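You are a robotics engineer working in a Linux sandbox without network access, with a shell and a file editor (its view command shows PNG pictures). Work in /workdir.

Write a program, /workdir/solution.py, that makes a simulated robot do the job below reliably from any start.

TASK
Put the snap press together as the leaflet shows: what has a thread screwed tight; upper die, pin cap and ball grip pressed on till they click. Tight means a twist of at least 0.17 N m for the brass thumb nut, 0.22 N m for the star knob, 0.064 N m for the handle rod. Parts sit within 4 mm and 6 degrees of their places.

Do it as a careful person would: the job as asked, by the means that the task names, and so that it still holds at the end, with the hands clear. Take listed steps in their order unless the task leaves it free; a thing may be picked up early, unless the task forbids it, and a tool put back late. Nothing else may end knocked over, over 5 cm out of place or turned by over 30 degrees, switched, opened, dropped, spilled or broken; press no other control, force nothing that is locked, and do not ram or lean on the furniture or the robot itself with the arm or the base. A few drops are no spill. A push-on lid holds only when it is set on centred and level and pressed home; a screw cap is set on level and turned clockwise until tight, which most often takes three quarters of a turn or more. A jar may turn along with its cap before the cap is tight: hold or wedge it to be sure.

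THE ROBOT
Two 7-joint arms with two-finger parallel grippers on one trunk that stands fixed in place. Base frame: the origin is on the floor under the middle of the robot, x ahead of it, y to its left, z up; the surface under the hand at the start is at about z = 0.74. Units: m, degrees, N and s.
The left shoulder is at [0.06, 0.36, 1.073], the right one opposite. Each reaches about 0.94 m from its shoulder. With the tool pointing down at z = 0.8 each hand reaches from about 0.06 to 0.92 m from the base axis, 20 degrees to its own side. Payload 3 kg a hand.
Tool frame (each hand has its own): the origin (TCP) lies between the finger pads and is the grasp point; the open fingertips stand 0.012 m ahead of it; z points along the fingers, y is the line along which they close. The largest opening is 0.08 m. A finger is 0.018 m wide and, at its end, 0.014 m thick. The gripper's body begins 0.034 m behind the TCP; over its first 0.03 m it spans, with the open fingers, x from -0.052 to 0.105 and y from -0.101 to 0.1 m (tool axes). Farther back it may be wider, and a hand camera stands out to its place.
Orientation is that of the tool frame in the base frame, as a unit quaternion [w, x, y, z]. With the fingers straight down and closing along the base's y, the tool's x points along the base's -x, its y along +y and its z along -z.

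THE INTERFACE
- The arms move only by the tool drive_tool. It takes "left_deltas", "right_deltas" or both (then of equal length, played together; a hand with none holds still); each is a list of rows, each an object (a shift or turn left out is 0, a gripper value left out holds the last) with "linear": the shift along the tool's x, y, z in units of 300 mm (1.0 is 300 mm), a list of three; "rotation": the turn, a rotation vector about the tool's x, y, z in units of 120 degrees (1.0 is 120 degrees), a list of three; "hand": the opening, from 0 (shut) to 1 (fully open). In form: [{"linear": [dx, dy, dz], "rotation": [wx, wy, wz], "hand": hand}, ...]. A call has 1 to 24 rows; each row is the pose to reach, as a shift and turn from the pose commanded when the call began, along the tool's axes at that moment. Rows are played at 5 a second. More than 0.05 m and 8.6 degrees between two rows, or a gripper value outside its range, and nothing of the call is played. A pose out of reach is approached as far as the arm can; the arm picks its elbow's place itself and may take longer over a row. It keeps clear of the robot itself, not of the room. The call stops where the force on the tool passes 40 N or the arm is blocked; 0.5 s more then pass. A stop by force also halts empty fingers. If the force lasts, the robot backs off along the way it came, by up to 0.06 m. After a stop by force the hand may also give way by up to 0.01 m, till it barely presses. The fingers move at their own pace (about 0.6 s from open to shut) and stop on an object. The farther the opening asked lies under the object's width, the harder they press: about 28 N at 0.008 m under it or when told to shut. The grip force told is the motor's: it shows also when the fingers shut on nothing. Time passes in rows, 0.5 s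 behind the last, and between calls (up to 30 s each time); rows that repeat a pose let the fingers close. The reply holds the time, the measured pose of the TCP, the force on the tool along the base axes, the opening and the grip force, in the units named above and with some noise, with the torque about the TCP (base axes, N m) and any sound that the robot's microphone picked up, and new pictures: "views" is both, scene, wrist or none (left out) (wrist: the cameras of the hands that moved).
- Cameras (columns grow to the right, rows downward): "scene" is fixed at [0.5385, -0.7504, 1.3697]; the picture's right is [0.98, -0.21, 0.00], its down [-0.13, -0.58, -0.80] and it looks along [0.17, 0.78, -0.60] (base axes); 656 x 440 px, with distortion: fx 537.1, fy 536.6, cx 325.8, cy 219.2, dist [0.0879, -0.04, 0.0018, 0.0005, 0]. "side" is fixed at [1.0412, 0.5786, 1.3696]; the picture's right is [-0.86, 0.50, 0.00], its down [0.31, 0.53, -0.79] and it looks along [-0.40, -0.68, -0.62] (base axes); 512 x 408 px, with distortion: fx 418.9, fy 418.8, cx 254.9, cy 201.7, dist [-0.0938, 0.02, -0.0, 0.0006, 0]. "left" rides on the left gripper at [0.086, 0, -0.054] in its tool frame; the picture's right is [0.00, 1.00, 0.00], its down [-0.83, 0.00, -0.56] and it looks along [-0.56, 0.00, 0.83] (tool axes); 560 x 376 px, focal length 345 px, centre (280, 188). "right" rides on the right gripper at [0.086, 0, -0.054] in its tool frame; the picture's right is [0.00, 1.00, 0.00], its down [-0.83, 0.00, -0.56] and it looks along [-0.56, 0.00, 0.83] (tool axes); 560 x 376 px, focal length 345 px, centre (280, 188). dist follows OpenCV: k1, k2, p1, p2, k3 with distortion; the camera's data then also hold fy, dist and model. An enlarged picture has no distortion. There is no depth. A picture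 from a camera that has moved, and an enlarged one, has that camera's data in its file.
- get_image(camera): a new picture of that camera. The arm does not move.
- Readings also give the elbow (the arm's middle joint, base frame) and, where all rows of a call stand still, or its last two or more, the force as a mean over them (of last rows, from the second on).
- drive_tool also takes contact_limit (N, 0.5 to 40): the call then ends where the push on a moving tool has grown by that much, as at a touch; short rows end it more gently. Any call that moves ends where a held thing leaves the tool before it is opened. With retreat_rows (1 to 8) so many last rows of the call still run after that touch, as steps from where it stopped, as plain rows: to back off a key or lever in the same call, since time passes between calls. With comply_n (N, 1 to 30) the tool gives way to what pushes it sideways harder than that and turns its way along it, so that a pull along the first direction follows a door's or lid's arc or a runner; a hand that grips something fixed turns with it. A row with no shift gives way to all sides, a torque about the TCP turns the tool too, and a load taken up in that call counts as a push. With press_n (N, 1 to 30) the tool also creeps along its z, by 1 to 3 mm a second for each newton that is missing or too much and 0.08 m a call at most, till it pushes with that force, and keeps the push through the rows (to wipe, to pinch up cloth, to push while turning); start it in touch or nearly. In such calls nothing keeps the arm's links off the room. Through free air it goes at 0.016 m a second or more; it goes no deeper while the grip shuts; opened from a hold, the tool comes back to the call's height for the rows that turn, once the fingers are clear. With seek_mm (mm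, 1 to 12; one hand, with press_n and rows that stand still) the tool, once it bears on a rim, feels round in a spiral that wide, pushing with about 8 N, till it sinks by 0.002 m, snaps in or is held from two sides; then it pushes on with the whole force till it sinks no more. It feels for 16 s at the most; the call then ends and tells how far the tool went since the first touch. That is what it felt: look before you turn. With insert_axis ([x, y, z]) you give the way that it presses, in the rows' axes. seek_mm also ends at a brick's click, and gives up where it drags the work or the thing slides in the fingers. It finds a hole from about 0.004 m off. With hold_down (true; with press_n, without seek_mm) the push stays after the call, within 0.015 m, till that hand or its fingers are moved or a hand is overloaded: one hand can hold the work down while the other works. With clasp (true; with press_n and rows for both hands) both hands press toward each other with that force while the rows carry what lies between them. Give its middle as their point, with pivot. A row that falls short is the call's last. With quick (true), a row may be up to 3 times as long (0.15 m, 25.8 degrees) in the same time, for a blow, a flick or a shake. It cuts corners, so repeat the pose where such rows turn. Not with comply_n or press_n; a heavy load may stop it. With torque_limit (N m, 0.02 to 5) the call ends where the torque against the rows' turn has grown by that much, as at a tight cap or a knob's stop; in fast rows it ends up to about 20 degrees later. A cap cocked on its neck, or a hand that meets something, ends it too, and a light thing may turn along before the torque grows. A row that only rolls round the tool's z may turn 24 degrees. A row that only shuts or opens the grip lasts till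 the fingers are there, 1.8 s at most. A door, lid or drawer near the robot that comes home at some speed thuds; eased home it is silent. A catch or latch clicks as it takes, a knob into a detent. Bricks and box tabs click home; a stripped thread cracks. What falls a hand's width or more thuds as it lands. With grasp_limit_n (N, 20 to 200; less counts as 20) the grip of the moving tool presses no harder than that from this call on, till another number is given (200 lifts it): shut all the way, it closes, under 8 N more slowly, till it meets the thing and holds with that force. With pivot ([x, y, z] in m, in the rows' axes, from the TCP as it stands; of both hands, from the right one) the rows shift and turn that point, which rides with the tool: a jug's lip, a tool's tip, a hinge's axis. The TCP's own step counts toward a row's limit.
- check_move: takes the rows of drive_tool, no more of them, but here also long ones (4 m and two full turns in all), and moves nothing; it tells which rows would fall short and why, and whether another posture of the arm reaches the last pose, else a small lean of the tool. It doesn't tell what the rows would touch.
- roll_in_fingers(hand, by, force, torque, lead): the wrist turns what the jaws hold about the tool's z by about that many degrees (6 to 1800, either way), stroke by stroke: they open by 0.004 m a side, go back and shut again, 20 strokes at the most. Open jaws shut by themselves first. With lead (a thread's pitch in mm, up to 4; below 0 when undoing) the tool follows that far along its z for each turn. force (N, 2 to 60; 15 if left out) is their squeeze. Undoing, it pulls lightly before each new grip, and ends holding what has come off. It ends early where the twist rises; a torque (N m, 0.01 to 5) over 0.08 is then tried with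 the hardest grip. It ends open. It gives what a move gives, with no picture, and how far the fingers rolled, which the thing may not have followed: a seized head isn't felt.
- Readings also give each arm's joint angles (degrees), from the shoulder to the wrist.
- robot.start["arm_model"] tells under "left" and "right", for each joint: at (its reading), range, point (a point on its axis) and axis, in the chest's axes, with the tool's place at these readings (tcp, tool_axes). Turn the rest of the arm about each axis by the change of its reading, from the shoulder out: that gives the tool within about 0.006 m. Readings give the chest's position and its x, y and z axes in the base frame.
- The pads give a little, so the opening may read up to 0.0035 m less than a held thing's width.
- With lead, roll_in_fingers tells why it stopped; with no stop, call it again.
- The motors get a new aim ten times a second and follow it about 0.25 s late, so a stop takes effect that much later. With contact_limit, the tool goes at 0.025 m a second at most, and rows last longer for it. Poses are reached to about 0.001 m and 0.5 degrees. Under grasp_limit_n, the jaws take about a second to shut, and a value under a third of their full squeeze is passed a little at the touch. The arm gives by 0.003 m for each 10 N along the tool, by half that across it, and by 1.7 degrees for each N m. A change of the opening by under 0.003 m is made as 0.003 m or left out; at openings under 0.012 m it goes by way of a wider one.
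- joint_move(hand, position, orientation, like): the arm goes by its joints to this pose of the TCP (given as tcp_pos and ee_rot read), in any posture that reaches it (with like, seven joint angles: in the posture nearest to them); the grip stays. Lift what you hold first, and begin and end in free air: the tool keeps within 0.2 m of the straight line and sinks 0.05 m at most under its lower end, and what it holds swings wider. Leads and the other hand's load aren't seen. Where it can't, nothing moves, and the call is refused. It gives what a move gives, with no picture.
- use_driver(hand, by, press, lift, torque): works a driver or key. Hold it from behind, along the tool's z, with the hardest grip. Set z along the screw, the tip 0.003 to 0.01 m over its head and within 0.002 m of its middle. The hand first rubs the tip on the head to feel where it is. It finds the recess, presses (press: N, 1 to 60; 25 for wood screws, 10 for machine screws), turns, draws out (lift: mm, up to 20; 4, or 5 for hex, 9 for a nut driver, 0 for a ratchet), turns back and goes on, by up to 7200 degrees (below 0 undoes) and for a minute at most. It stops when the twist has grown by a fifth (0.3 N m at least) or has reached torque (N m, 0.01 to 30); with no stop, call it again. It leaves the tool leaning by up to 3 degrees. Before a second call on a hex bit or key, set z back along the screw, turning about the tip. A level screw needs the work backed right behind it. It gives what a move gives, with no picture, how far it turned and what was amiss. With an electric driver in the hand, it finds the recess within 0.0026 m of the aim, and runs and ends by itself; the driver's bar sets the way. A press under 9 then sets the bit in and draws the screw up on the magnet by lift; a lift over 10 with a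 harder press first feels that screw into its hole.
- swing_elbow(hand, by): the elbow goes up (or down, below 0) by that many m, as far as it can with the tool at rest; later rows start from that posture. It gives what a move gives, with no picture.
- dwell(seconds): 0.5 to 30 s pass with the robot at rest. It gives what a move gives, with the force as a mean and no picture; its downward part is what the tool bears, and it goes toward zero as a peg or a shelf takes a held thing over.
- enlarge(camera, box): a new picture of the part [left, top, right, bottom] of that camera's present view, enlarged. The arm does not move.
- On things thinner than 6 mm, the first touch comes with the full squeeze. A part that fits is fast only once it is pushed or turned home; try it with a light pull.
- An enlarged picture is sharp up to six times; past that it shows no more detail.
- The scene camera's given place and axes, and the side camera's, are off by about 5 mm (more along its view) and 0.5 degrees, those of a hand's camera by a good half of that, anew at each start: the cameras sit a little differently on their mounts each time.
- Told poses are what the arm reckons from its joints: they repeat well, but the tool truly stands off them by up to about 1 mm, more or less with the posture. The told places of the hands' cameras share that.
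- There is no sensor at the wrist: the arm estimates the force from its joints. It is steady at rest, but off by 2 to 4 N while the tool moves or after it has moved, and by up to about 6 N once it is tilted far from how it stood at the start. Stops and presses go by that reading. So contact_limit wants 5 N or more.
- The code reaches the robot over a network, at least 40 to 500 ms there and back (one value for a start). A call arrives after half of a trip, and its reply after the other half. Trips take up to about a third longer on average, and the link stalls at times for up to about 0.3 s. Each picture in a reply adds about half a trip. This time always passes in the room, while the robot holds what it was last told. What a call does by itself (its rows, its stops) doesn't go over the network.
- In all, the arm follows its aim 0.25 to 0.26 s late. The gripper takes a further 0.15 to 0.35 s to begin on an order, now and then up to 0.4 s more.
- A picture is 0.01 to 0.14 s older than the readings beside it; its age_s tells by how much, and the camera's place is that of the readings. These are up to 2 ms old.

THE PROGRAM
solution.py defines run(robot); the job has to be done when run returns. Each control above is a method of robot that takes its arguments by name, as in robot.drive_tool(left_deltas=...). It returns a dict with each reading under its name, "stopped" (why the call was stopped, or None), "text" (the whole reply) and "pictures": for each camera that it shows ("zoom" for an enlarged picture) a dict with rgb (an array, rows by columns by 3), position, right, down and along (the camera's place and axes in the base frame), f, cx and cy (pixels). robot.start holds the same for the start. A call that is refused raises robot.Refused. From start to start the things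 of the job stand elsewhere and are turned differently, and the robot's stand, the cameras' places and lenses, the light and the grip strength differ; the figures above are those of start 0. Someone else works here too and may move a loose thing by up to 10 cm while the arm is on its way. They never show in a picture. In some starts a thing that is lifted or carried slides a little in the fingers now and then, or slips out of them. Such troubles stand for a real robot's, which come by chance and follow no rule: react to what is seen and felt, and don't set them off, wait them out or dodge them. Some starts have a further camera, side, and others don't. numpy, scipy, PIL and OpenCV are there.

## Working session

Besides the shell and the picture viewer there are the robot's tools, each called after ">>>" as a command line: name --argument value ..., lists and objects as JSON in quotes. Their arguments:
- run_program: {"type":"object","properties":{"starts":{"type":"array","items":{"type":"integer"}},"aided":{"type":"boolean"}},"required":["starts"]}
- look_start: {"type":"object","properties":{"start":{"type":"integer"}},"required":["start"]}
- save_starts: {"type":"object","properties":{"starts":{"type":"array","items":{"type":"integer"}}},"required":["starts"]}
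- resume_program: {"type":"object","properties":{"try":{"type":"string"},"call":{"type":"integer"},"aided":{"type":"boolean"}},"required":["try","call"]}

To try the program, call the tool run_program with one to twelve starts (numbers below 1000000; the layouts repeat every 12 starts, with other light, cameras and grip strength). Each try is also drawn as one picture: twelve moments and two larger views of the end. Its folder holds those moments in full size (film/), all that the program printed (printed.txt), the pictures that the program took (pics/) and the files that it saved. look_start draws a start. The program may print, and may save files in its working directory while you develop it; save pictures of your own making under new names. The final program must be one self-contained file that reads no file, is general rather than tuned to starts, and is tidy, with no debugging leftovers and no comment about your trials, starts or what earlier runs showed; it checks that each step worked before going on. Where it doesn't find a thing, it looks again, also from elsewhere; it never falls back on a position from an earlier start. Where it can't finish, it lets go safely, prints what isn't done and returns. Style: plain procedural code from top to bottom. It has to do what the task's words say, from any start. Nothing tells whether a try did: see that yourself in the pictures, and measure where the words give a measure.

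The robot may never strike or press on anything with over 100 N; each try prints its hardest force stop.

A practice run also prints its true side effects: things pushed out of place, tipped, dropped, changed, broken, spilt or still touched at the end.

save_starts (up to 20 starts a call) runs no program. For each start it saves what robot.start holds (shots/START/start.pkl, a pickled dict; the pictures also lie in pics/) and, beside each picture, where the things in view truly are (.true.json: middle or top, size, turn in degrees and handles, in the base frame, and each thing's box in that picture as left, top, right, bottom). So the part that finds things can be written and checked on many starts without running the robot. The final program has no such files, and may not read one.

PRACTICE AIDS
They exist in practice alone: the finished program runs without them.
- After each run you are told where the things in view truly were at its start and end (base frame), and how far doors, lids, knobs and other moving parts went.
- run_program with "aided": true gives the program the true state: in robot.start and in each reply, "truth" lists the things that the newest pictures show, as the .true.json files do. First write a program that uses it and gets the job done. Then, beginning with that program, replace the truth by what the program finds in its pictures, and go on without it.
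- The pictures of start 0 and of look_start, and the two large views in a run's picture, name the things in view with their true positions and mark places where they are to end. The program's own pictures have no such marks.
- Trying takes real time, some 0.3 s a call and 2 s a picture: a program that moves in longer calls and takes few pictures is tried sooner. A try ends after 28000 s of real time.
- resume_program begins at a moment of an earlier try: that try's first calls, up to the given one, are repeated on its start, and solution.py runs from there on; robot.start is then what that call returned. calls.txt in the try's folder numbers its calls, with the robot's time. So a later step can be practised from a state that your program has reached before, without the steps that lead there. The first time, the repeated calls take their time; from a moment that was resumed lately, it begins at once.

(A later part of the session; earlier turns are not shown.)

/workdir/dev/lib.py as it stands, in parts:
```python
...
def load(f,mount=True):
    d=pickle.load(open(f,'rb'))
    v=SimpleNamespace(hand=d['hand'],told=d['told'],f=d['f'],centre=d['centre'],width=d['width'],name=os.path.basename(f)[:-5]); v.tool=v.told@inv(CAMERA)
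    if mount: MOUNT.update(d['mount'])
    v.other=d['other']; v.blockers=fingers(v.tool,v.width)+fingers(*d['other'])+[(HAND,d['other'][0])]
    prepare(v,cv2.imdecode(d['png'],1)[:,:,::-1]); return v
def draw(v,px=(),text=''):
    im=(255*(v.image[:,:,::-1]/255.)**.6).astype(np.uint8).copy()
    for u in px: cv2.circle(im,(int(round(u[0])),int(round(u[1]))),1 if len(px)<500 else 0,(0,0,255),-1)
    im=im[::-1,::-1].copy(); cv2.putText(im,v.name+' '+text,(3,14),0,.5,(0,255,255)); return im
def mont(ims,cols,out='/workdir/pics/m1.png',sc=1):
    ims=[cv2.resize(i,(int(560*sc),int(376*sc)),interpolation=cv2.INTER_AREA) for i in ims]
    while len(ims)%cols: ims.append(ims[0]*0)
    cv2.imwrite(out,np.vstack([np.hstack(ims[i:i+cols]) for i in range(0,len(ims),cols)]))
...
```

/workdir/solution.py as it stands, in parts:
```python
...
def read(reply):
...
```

View /workdir/pics/leaflet.png

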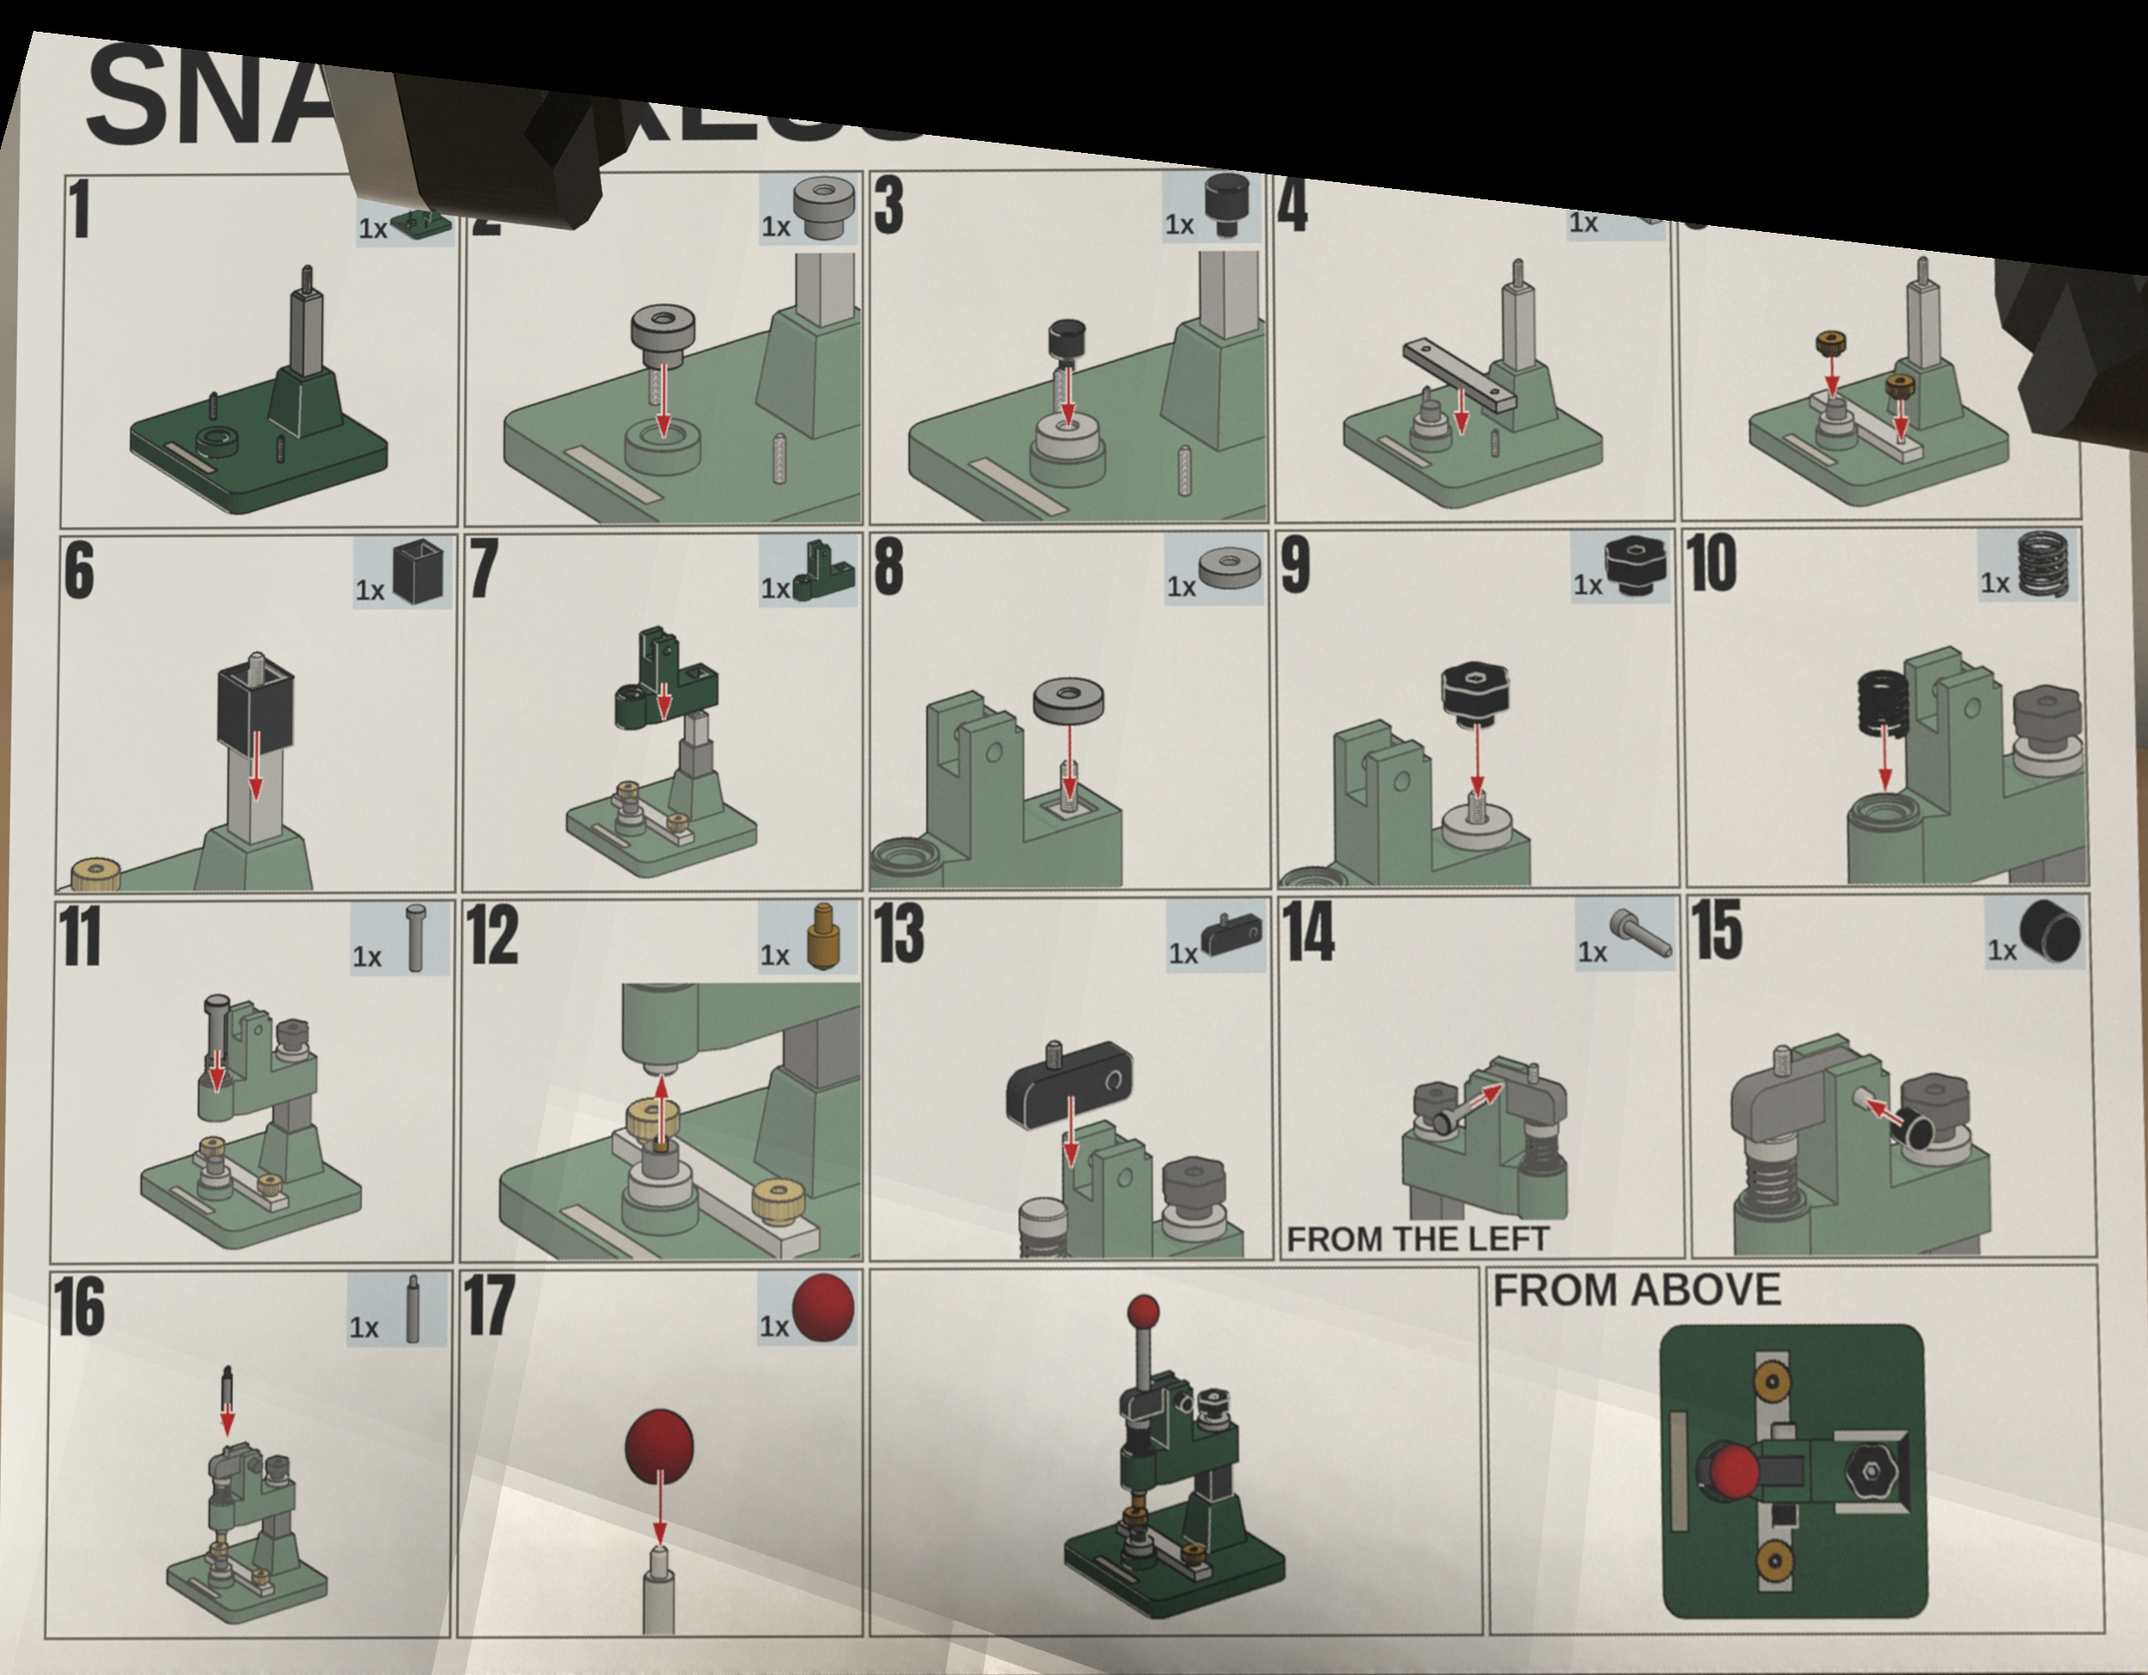

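```bash
cd /workdir && cat dev/meas.py dev/pm.py dev/base0.py; ls data0 runs/012_start0; tail -40 solution.py; python3 -c "
exec(open('dev/lib.py').read())
ims=[draw(load('runs/012_start0/%s.view'%n)) for n in ['o1left','o1right','o2left','o2right']]
ims+=[draw(load(f)) for f in sorted(glob.glob('runs/012_start0/f*.view'))][:2]
mont(ims,3)
"
```

```text
import sys,glob,pickle,time,os
for f in ['src/a_geom.py','src/c_fit.py','dev/pm.py']: exec(open('/workdir/'+f).read())
from scipy.spatial import cKDTree
np.set_printoptions(precision=2,suppress=True,linewidth=170)
MOUNT=dict(left=np.eye(4),right=np.eye(4))
def load(f):
    p=pickle.load(open(f,'rb')); T=np.eye(4); T[:3,:3]=Rotation.from_matrix(np.c_[p['right'],p['down'],p['along']]).as_matrix(); T[:3,3]=p['position']*1000
    v=SimpleNamespace(told=T,hand=p['hand'],f=p['f'],centre=np.array([p['cx'],p['cy']])-.5,blockers=[],rgb=p['rgb'],name=os.path.basename(f)[:-4],raw=p); prepare(v,p['rgb']); return v
def six(x): return shift(*x[:3])@turn(*x[3:6])
def draw(v,px,sc=1):
    im=(255*(v.rgb[:,:,::-1]/255.)**.6).astype(np.uint8).copy()
    for u in px: cv2.circle(im,(int(round(u[0])),int(round(u[1]))),0,(0,0,255),-1)
    im=im[::-1,::-1].copy(); cv2.putText(im,v.name,(3,14),0,.45,(0,255,255)); return im
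def mont(ims,cols,out):
    while len(ims)%cols: ims.append(ims[0]*0)
    cv2.imwrite(out,np.vstack([np.hstack(ims[i:i+cols]) for i in range(0,len(ims),cols)]))
def views_of(n):
    ns=['base','boss','col'] if n=='base' else [n]
    return [load(f) for m in ns for f in sorted(glob.glob(f'/workdir/data0/v*_{m}.pkl'))]
ST=pickle.load(open('/workdir/dev/meas.pkl','rb')) if os.path.exists('/workdir/dev/meas.pkl') else dict(mount=dict(left=np.zeros(6),right=np.zeros(6)),dims={},pose={})
def solve(names,sigmas,mount=False,dims=True,fix=(),vs=0.4,freez=False):
    V={n:views_of(n) for n in names}
    P={}; prior={}
    for h in MOUNT:
        for i in range(6): P['m',h,i]=ST['mount'][h][i]; prior['m',h,i]=((0,3 if i<3 else .4) if mount else None)
    for n in names:
        for i in range(4): P['p',n,i]=ST['pose'].get(n,PM[n][2])[i]; prior['p',n,i]=(PM[n][2][i],[3,3,1 if freez else .3,10][i])
        for k,val in PM[n][1].items(): P['d',n,k]=val if k in fix else ST['dims'].get(n,{}).get(k,val); prior['d',n,k]=(val,1. if val>1.01 or val<0 else .1*val) if dims and k not in fix else None
        for v in V[n]:
            for i in range(3): P['v',v.name[:3],i]=0; prior['v',v.name[:3],i]=(0,vs)
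    def build(P,n): return PM[n][0](SimpleNamespace(**{k:P['d',n,k] for k in PM[n][1]}))
    def ps(P,n,v):
        for h in MOUNT: MOUNT[h]=six([P['m',h,i] for i in range(6)])
        return shift(*[P['p',n,i]+P['v',v.name[:3],i] for i in range(3)])@turn(0,0,P['p',n,3])
    keys=[k for k in P if prior[k]]
    for sg in sigmas:
        data=[]
        for n in names:
            sh=build(P,n); var={k:build({**P,k:P[k]+.004},n) for k in keys if k[:2]==('d',n)}
            mv={}
            for k,s2 in var.items():
                feat=lambda s:np.c_[s.points,3*(s.side_a+s.side_b)]
                d,i=cKDTree(feat(s2)).query(feat(sh)); dd=s2.points[i]-sh.points; dd-=sh.tangent*(dd*sh.tangent).sum(1)[:,None]; dd[norm(dd)>.012]=0; mv[k]=dd/.004
            tree=cKDTree(sh.points)
            for v in V[n]:
                T=ps(P,n,v); pts,px,nr=outline(v,sh,T,most=700)
                if len(pts)<5: continue
                mm=norm(apply(T,pts.mean(0))-v.told[:3,3])/v.f
                off,st=edges_across(v,px,nr,int(3*sg/mm+2)); J=np.zeros((len(pts),len(keys))); idx=tree.query(pts)[1]
                for j,k in enumerate(keys):
                    if k in mv: J[:,j]=((project(v,apply(ps(P,n,v),pts+.01*mv[k][idx]))-px)*nr).sum(1)/.01
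                    elif k[:2] in(('m',v.hand),('p',n),('v',v.name[:3])): T2=ps({**P,k:P[k]+.01},n,v); J[:,j]=((project(v,apply(T2,pts))-px)*nr).sum(1)/.01
                data.append((J,off,st,max(sg/mm,.7)))
        dx=np.zeros(len(keys)); pw=np.array([prior[k][1]**-2 for k in keys]); p0=np.array([prior[k][0]-P[k] for k in keys])
        for it in range(12):
            H=np.diag(pw); g=pw*p0; q=[]
            for J,off,st,s in data:
                w=st*np.exp(-.5*((off-(J@dx)[:,None])/s)**2); tot=w.sum(1); tgt=(w*off).sum(1)/(tot+1e-9); W=tot/(tot+.1); q.append(W.mean()); W=W/s**2/3
                H=H+J.T@(J*W[:,None]); g=g+J.T@(W*tgt)
            dx=np.linalg.solve(H,g)
        for k,d in zip(keys,dx): P[k]+=d
    ims=[]
    for n in names:
        ST['dims'][n]={k:P['d',n,k] for k in PM[n][1]}; ST['pose'][n]=[P['p',n,i] for i in range(4)]
        print(n,np.array(ST['pose'][n]),' '.join(f'{k}={v:.2f}' for k,v in ST['dims'][n].items()) if dims else '','q=%.2f'%np.mean(q))
        sh=build(P,n)
        for v in V[n]: ims.append(draw(v,outline(v,sh,ps(P,n,v),most=900)[1]))
    if mount:
        for h in MOUNT: ST['mount'][h]=np.array([P['m',h,i] for i in range(6)]); print(h,ST['mount'][h])
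        print({k[1]:np.array([P['v',k[1],i] for i in range(3)]).round(2).tolist() for k in P if k[0]=='v'})
    pickle.dump(ST,open('/workdir/dev/meas.pkl','wb'))
    return ims
# parametric models for measuring
def studp(r,z0,z1,c): return lathe((r,z0),(r,z1-c),(r-c,z1))
SIDE=turn(90,0,0)
def m_base(d):
    pl=np.vstack([rounded((-d.hx,d.hx),(-d.hy,d.hy),[d.rc]*4,z,i) for z,i in [(d.z0,0)]+[(d.top-d.f+d.f*np.sin(a),d.f-d.f*np.cos(a)) for a in np.radians([0,22,45,68,90])]])
    return make_shape([('g',pl),('g',lathe((d.br,d.top),(d.br,d.bz))+[d.bx,0,0]),
      ('g',lathe((d.p0,d.top),(d.p1,d.pz),section=square)+[d.cx,0,0]),
      ('s',lathe((d.ch,d.pz),(d.ch,d.cz0),(d.ch1,d.cz),section=square)+[d.cx,0,0]),
      ('s',studp(d.tr,d.cz,d.tz,1)+[d.cx,0,0])]+[('s',studp(d.sr,d.top,d.sz,.8)+[d.sx,s*d.sy,0]) for s in(-1,1)],
      [(circle(d.bh,d.bz)+[d.bx,0,0],Z),(box((d.l0,d.l1),(-d.ly,d.ly),(d.top,))[[0,1,3,2]],Z)],2)
def m_head(d):
    return make_shape([('g',box((d.t0,d.xe),(-d.w,d.w),(0,d.h))),('g',np.vstack([box((d.t0,),(-d.w,d.w),(0,d.h)),box((-38,),(-d.nw,d.nw),(0,d.h))])),
      ('g',lathe((d.nr,0),(d.nr,d.h))+[-48,0,0]),('g',lathe((d.rr,d.h),(d.rr,d.rz))+[-48,0,0]),
      ('g',box((d.t0,d.t1),(-d.w,d.w),(d.h,d.fl))),('g',box((d.t0,d.t1),(d.sw,d.w),(d.fl,d.top))),('g',box((d.t0,d.t1),(-d.w,-d.sw),(d.fl,d.top))),
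      ('g',box((d.t1,d.t2),(-d.bw,d.bw),(d.h,d.bz)))],
      [(circle(d.ri,d.rz)+[-48,0,0],Z),(square(d.sq,d.h)+[d.cx,0,0],Z)]+[(apply(shift(d.px,s*d.w,d.pz)@SIDE,circle(d.pr,0)),s*Y) for s in(-1,1)],1.5)
def m_lever(d):
    body=np.vstack([apply(SIDE,rounded((-d.l,d.l),(0,d.h),[d.r0,d.r1,d.r2,d.r2],s*d.w)) for s in(-1,1)])
    return make_shape([('k',body),('s',studp(d.sr,d.h,d.sz,1)+[d.sx,0,0])],[(apply(shift(d.px,s*d.w,d.pz)@SIDE,circle(d.pr,0)),s*Y) for s in(-1,1)])
def m_two(d):
    return make_shape([('s',lathe((d.r0-d.c0,0),(d.r0,d.c0),(d.r0,d.z0))),('s',lathe((d.r1,d.z0),(d.r1,d.z1-d.c1),(d.r1-d.c1,d.z1)))],[(circle(d.rh,d.z1),Z)] if hasattr(d,'rh') else [])
def m_one(d):
    return make_shape([('s',lathe((d.r1,0),(d.r1,d.z1-d.c1),(d.r1-d.c1,d.z1)))],[(circle(d.rh,d.z1),Z)] if hasattr(d,'rh') else [])
def m_upper(d):
    return make_shape([('b',lathe((d.r,0),(d.r,d.z0),(d.r1,d.z1))),('b',lathe((d.r2,d.z1),(d.r3,d.z2)))],[],.5)
def m_ball(d):
    return make_shape([('r',lathe(*[(d.r*np.cos(a),d.z+d.r*np.sin(a)) for a in np.radians(np.arange(-67,89,9))]))])
def m_fence(d):
    return make_shape([('s',box((-d.w,d.w),(-d.l,d.l),(0,d.h)))],[(circle(d.r,d.h)+[0,s*d.y,0],Z) for s in(-1,1)])
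def m_rack(d):
    return make_shape([('s',box((-d.w,d.w),(-d.l,d.l),(0,d.h)))],[],2)
def m_spacer(d):
    return make_shape([('s',lathe((d.a,0),(d.a,d.h),section=square))],[(square(d.b,d.h),Z)])
def m_knob(d):
    a=np.radians(np.arange(-30,31,7.5)); r=d.r1+d.am*np.cos(6*a)
    lobe=np.vstack([np.c_[np.r_[0,r*np.cos(a)],np.r_[0,r*np.sin(a)],np.full(10,z)] for z in (d.z0,d.z1)])
    return make_shape([('k',lathe((d.r0,0),(d.r0,d.z0)))]+[('k',apply(turn(0,0,k*60),lobe)) for k in range(6)],[(circle(d.rh,d.z1),Z)])
def m_spring(d):
    return make_shape([('s',lathe((d.r-1,0),(d.r-.3,.3),(d.r,1),(d.r,d.h-1),(d.r-.3,d.h-.3),(d.r-1,d.h)))])
PM=dict(
 base=(m_base,dict(hx=83,hy=83,rc=15,z0=2,top=20,f=2.5,br=18,bz=30,bx=-45,bh=10,cx=51,p0=24,p1=17.5,pz=65,ch=10,cz0=131,ch1=8,cz=134,tr=3.5,tz=156,sr=2.7,sz=42,sx=-11,sy=52,l0=-77,l1=-66,ly=34.5),(747,-28,740,6)),
 head=(m_head,dict(t0=-22,t1=5,t2=9,xe=66,w=18,h=35,nw=12,nr=17.5,rr=16,rz=37,ri=13,fl=70,sw=8.5,top=95,bw=17.3,bz=88,sq=10.3,cx=48,px=-8,pz=82,pr=4.5),(612,147,740,13)),
 lever=(m_lever,dict(l=33.5,h=24,w=8,r0=5,r1=8,r2=3,sr=3.7,sz=36,sx=-10,px=21.5,pz=12,pr=4.3),(600,264,740,4)),
 holder=(m_two,dict(r0=9.5,c0=1,z0=9.5,r1=14.5,z1=21,c1=.5,rh=5.2),(715,-159,740,0)),
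 nut=(m_two,dict(r0=8,c0=.5,z0=4,r1=12,z1=14,c1=.4,rh=3.8),(630,-157,740,0)),
 cap=(m_one,dict(r1=8,z1=14,c1=.5),(708,-291,740,0)),
 collar=(m_one,dict(r1=16,z1=8,c1=.5,rh=5.2),(887,184,740,0)),
 lower=(m_one,dict(r1=8.5,z1=12,c1=.5),(831,-232,766,0)),
 upper=(m_upper,dict(r=6.5,z0=12,r1=4.2,z1=14.2,r2=1.8,r3=1,z2=16),(823,-276,766,0)),
 pin=(m_two,dict(r0=4,c0=.01,z0=24,r1=8,z1=34,c1=1),(815,-321,766,0)),
 rod=(m_two,dict(r0=7,c0=.01,z0=42,r1=4,z1=54,c1=1),(807,-365,766,0)),
 ram=(m_two,dict(r0=11.5,c0=1,z0=9,r1=7.3,z1=80,c1=1.5,rh=3.7),(690,293,740,0)),
 ball=(m_ball,dict(r=15,z=14),(634,-223,740,0)),
 fence=(m_fence,dict(w=11,l=70,h=10,r=3.6,y=52),(576,-148,740,-3)),
 rack=(m_rack,dict(w=20,l=95,h=26),(819,-298,740,-10)),
 spacer=(m_spacer,dict(a=14,h=35,b=11.5),(904,124,740,13)),
 knob=(m_knob,dict(r0=9,z0=8,r1=15.8,am=1,z1=21,rh=4.5),(706,237,740,-72)),
 spring=(m_spring,dict(r=11.5,h=25),(801,182,740,0)),
)
import pickle
import numpy as np, cv2
from scipy.spatial.transform import Rotation as Rot
np.set_printoptions(precision=4, suppress=True, linewidth=160)
S={}
DOWN=np.diag([-1.,1,-1])
def q2R(q): return Rot.from_quat([q[1],q[2],q[3],q[0]]).as_matrix()
def Rz(d): return Rot.from_euler('z',d,degrees=True).as_matrix()
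def Ry(d): return Rot.from_euler('y',d,degrees=True).as_matrix()
def Rx(d): return Rot.from_euler('x',d,degrees=True).as_matrix()
def pose(h): return np.array(S['r'][h+'_tcp_pos']), q2R(S['r'][h+'_ee_rot'])
def move(h,p,R,hand=None,**kw):
    for it in range(10):
        p0,R0=pose(h)
        d=R0.T@(np.array(p)-p0); w=Rot.from_matrix(R0.T@R).as_rotvec(degrees=True)
        n=int(max(1,np.ceil(np.linalg.norm(d)/0.04),np.ceil(np.linalg.norm(w)/8)))
        rows=[dict(linear=list(d*i/n/0.3),rotation=list(w*i/n/120)) for i in range(1,min(n,24)+1)]
        if hand is not None:
            for r in rows: r['hand']=hand
        S['r']=S['robot'].drive_tool(**{h+'_deltas':rows},**kw)
        if n<=24 or S['r']['stopped']: break
    return S['r']
def save(name,pic):
    cv2.imwrite(name+'.png',pic['rgb'][:,:,::-1]); pickle.dump(pic,open(name+'.pkl','wb'))
CAMP=np.array([0.086,0,-0.054]); CAMA=np.array([-0.5622,0,0.827])
def proj(pic,P):
    d=np.atleast_2d(P)-pic['position']; z=d@pic['along']
    return np.c_[pic['cx']+pic['f']*(d@pic['right'])/z, pic['cy']+pic['f']*(d@pic['down'])/z]
def campic(h):
    p,R=pose(h)
    return dict(position=p+R@CAMP,along=R@CAMA,right=R[:,1],down=R@np.array([-0.827,0,-0.5622]),f=345.2,cx=280,cy=188)
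def zoom(h,P,half,name=None):
    c=campic(h); u=proj(c,P)[0]; z=(np.array(P)-c['position'])@c['along']
    hh=min(188,max(31.5,c['f']*half/z)); hw=hh*560/376
    x=np.clip(u[0],hw,560-hw); y=np.clip(u[1],hh,376-hh)
    r=S['robot'].enlarge(camera=h,box=[int(round(v)) for v in (x-hw,y-hh,x+hw,y+hh)])
    p=r['pictures']['zoom']; p['tcp']=pose(h); p['hand']=h
    if name: save(name,p)
    return p
def view(h,P,R,dist):
    p=np.array(P)-R@(CAMP+CAMA*dist)
    r=move(h,p,R)
    if r['stopped']: print('stopped',r['stopped'])
    return r
data0:
a_ball.pkl
a_brass_thumb_nut.pkl
a_brass_upper_die.pkl
a_cloth_fence.pkl
a_cupped_lower_die.pkl
a_die_holder.pkl
a_lever_block.pkl
a_pin_cap.pkl
a_pivot_pin.pkl
a_press_head.pkl
a_press_ram.pkl
a_rod.pkl
a_star_knob.pkl
b_clamp_collar.pkl
b_lever_block.pkl
b_press_base.pkl
b_press_head.pkl
b_press_ram.pkl
b_return_spring.pkl
b_square_spacer.pkl
b_star_knob.pkl
f_left_0.pkl
f_left_10.pkl
f_left_2.pkl
f_left_5.pkl
f_right_0.pkl
f_right_10.pkl
f_right_2.pkl
f_right_5.pkl
g_0.pkl
g_45.pkl
g_90.pkl
gz_0.pkl
gz_45.pkl
gz_90.pkl
v00_base.pkl
v00_boss.pkl
v00_col.pkl
v01_base.pkl
v01_boss.pkl
v01_col.pkl
v02_base.pkl
v02_boss.pkl
v02_col.pkl
v03_base.pkl
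v03_boss.pkl
v03_col.pkl
v04_base.pkl
v04_boss.pkl
v04_col.pkl
v05_ball.pkl
v05_cap.pkl
v05_fence.pkl
v05_holder.pkl
v05_nut.pkl
v06_ball.pkl
v06_cap.pkl
v06_fence.pkl
v06_holder.pkl
v06_nut.pkl
v07_ball.pkl
v07_cap.pkl
v07_fence.pkl
v07_holder.pkl
v07_nut.pkl
v08_lower.pkl
v08_pin.pkl
v08_rack.pkl
v08_rod.pkl
v08_upper.pkl
v09_lower.pkl
v09_pin.pkl
v09_rack.pkl
v09_rod.pkl
v09_upper.pkl
v10_lower.pkl
v10_pin.pkl
v10_rack.pkl
v10_rod.pkl
v10_upper.pkl
v11_base.pkl
v11_boss.pkl
v11_col.pkl
v12_base.pkl
v12_boss.pkl
v12_col.pkl
v13_base.pkl
v13_boss.pkl
v13_col.pkl
v14_head.pkl
v14_lever.pkl
v14_ram.pkl
v15_head.pkl
v15_lever.pkl
v15_ram.pkl
v16_head.pkl
v16_lever.pkl
v16_ram.pkl
v17_head.pkl
v17_lever.pkl
v17_ram.pkl
v18_head.pkl
v18_lever.pkl
v18_ram.pkl
v19_head.pkl
v19_lever.pkl
v19_ram.pkl
v20_collar.pkl
v20_knob.pkl
v20_spacer.pkl
v20_spring.pkl
v21_collar.pkl
v21_knob.pkl
v21_spacer.pkl
v21_spring.pkl
v22_collar.pkl
v22_knob.pkl
v22_spacer.pkl
v22_spring.pkl

runs/012_start0:
calls.txt
film
film.png
fleft.view
fright.view
o1left.view
o1right.view
o2left.view
o2right.view
pics
printed.txt
solution.py
        size = np.array(view.image.shape[1::-1])
        pixels = np.clip(project(view, points), 0, size)
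        half = size / 2 * np.clip((np.ptp(pixels, axis=0) / size).max(), 1 / 6, 1)
        middle = np.clip((pixels.min(0) + pixels.max(0)) / 2, half, size - half)
        frame = np.round(np.r_[middle - half, middle + half]).astype(int).tolist()
        picture = JOB.robot.enlarge(camera=hand, box=frame)["pictures"]["zoom"]
    view.told, view.f, view.centre = told_pose(picture), picture["f"], np.array([picture["cx"], picture["cy"]]) - 0.5
    view.tool, view.width = view.told @ inv(CAMERA), ARMS[hand].width
    other = ARMS[OTHER[hand]]
    view.blockers = fingers(view.tool, view.width) + fingers(other.pose, other.width) + [(HAND, other.pose)]
    prepare(view, picture["rgb"])
    return view


# ---- development hooks
import pickle, time
np.set_printoptions(precision=2, suppress=True, linewidth=170)
_photograph = photograph
_N = [0]
def photograph(hand, points=None, name=None):
    v = _photograph(hand, points)
    _N[0] += 1
    o = ARMS[OTHER[hand]]
    v.name = name or 'p%03d' % _N[0]
    pickle.dump(dict(hand=hand, told=v.told, f=v.f, centre=v.centre, width=v.width, other=(o.pose, o.width), mount=dict(MOUNT),
                     png=cv2.imencode('.png', v.image.astype(np.uint8)[:, :, ::-1])[1]), open(v.name + '.view', 'wb'))
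    return v
def six(T): return np.r_[T[:3, 3], rotvec(T)]
def extra(r):
    return ' | '.join(l for l in r['text'].split('\n') if not l.startswith(('left_', 'right_', 'chest', 'time_s')) and 'joints allow' not in l)
def run(robot):
    wake(robot)
    R=turn(y=18)@DOWN
    move_both({'left':[shift(690,320,1070)@R],'right':[shift(640,-20,1070)@turn(y=10)@DOWN]},rest=1)
    for h in HANDS: photograph(h,None,'o1'+h)
    move_both({'left':[shift(640,110,1070)@turn(y=10)@DOWN],'right':[shift(680,-230,1070)@R]},rest=1)
    for h in HANDS: photograph(h,None,'o2'+h)
    for h in HANDS:
        move(h,ARMS[h].aim,opening=14)
        photograph(h,apply(ARMS[h].pose,box((-9,9),(-28,28),(-8,16))),'f'+h)
```

View /workdir/pics/m1.png

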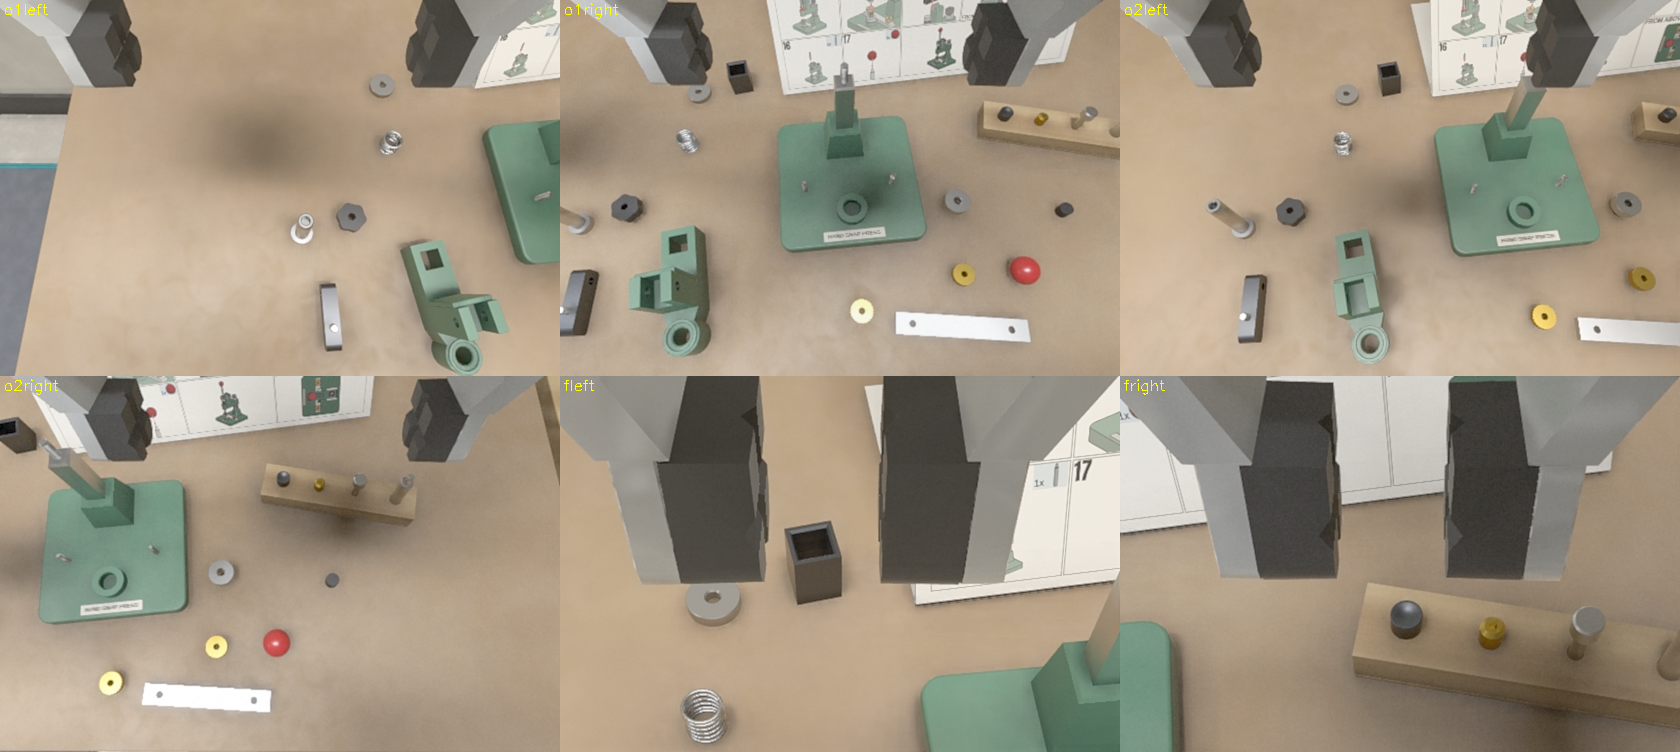

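```bash
cd /workdir && python3 -c "
exec(open('dev/lib.py').read())
ims=[]
for n in ['f_left_10','f_left_5','f_right_5','f_right_2']:
    p=pickle.load(open('data0/%s.pkl'%n,'rb')); print(n,p.keys(),p['f'],p['cx'],p['cy'])
    ims.append((255*(p['rgb'][::-1,::-1,::-1]/255.)**.5).astype(np.uint8))
mont(ims,2,sc=1.5)
for s in [0,13,26]:
  print([load('runs/012_start%d/%s.view'%(s,n)).width for n in ['o1left','o2left','o1right','fleft','fright']])
"
```

```text
f_left_10 dict_keys(['position', 'right', 'down', 'along', 'f', 'cx', 'cy', 'age_s', 'rgb', 'tcp', 'hand', 'r']) 345.2 280.0 188.0
f_left_5 dict_keys(['position', 'right', 'down', 'along', 'f', 'cx', 'cy', 'age_s', 'rgb', 'tcp', 'hand', 'r']) 345.2 280.0 188.0
f_right_5 dict_keys(['position', 'right', 'down', 'along', 'f', 'cx', 'cy', 'age_s', 'rgb', 'tcp', 'hand', 'r']) 345.2 280.0 188.0
f_right_2 dict_keys(['position', 'right', 'down', 'along', 'f', 'cx', 'cy', 'age_s', 'rgb', 'tcp', 'hand', 'r']) 1072.8 280.0 -208.2
[80.0, 80.0, 80.0, 14.0, 13.700000000000001]
[79.9, 79.9, 79.9, 14.0, 14.3]
[80.0, 80.0, 80.0, 14.5, 13.899999999999999]
```

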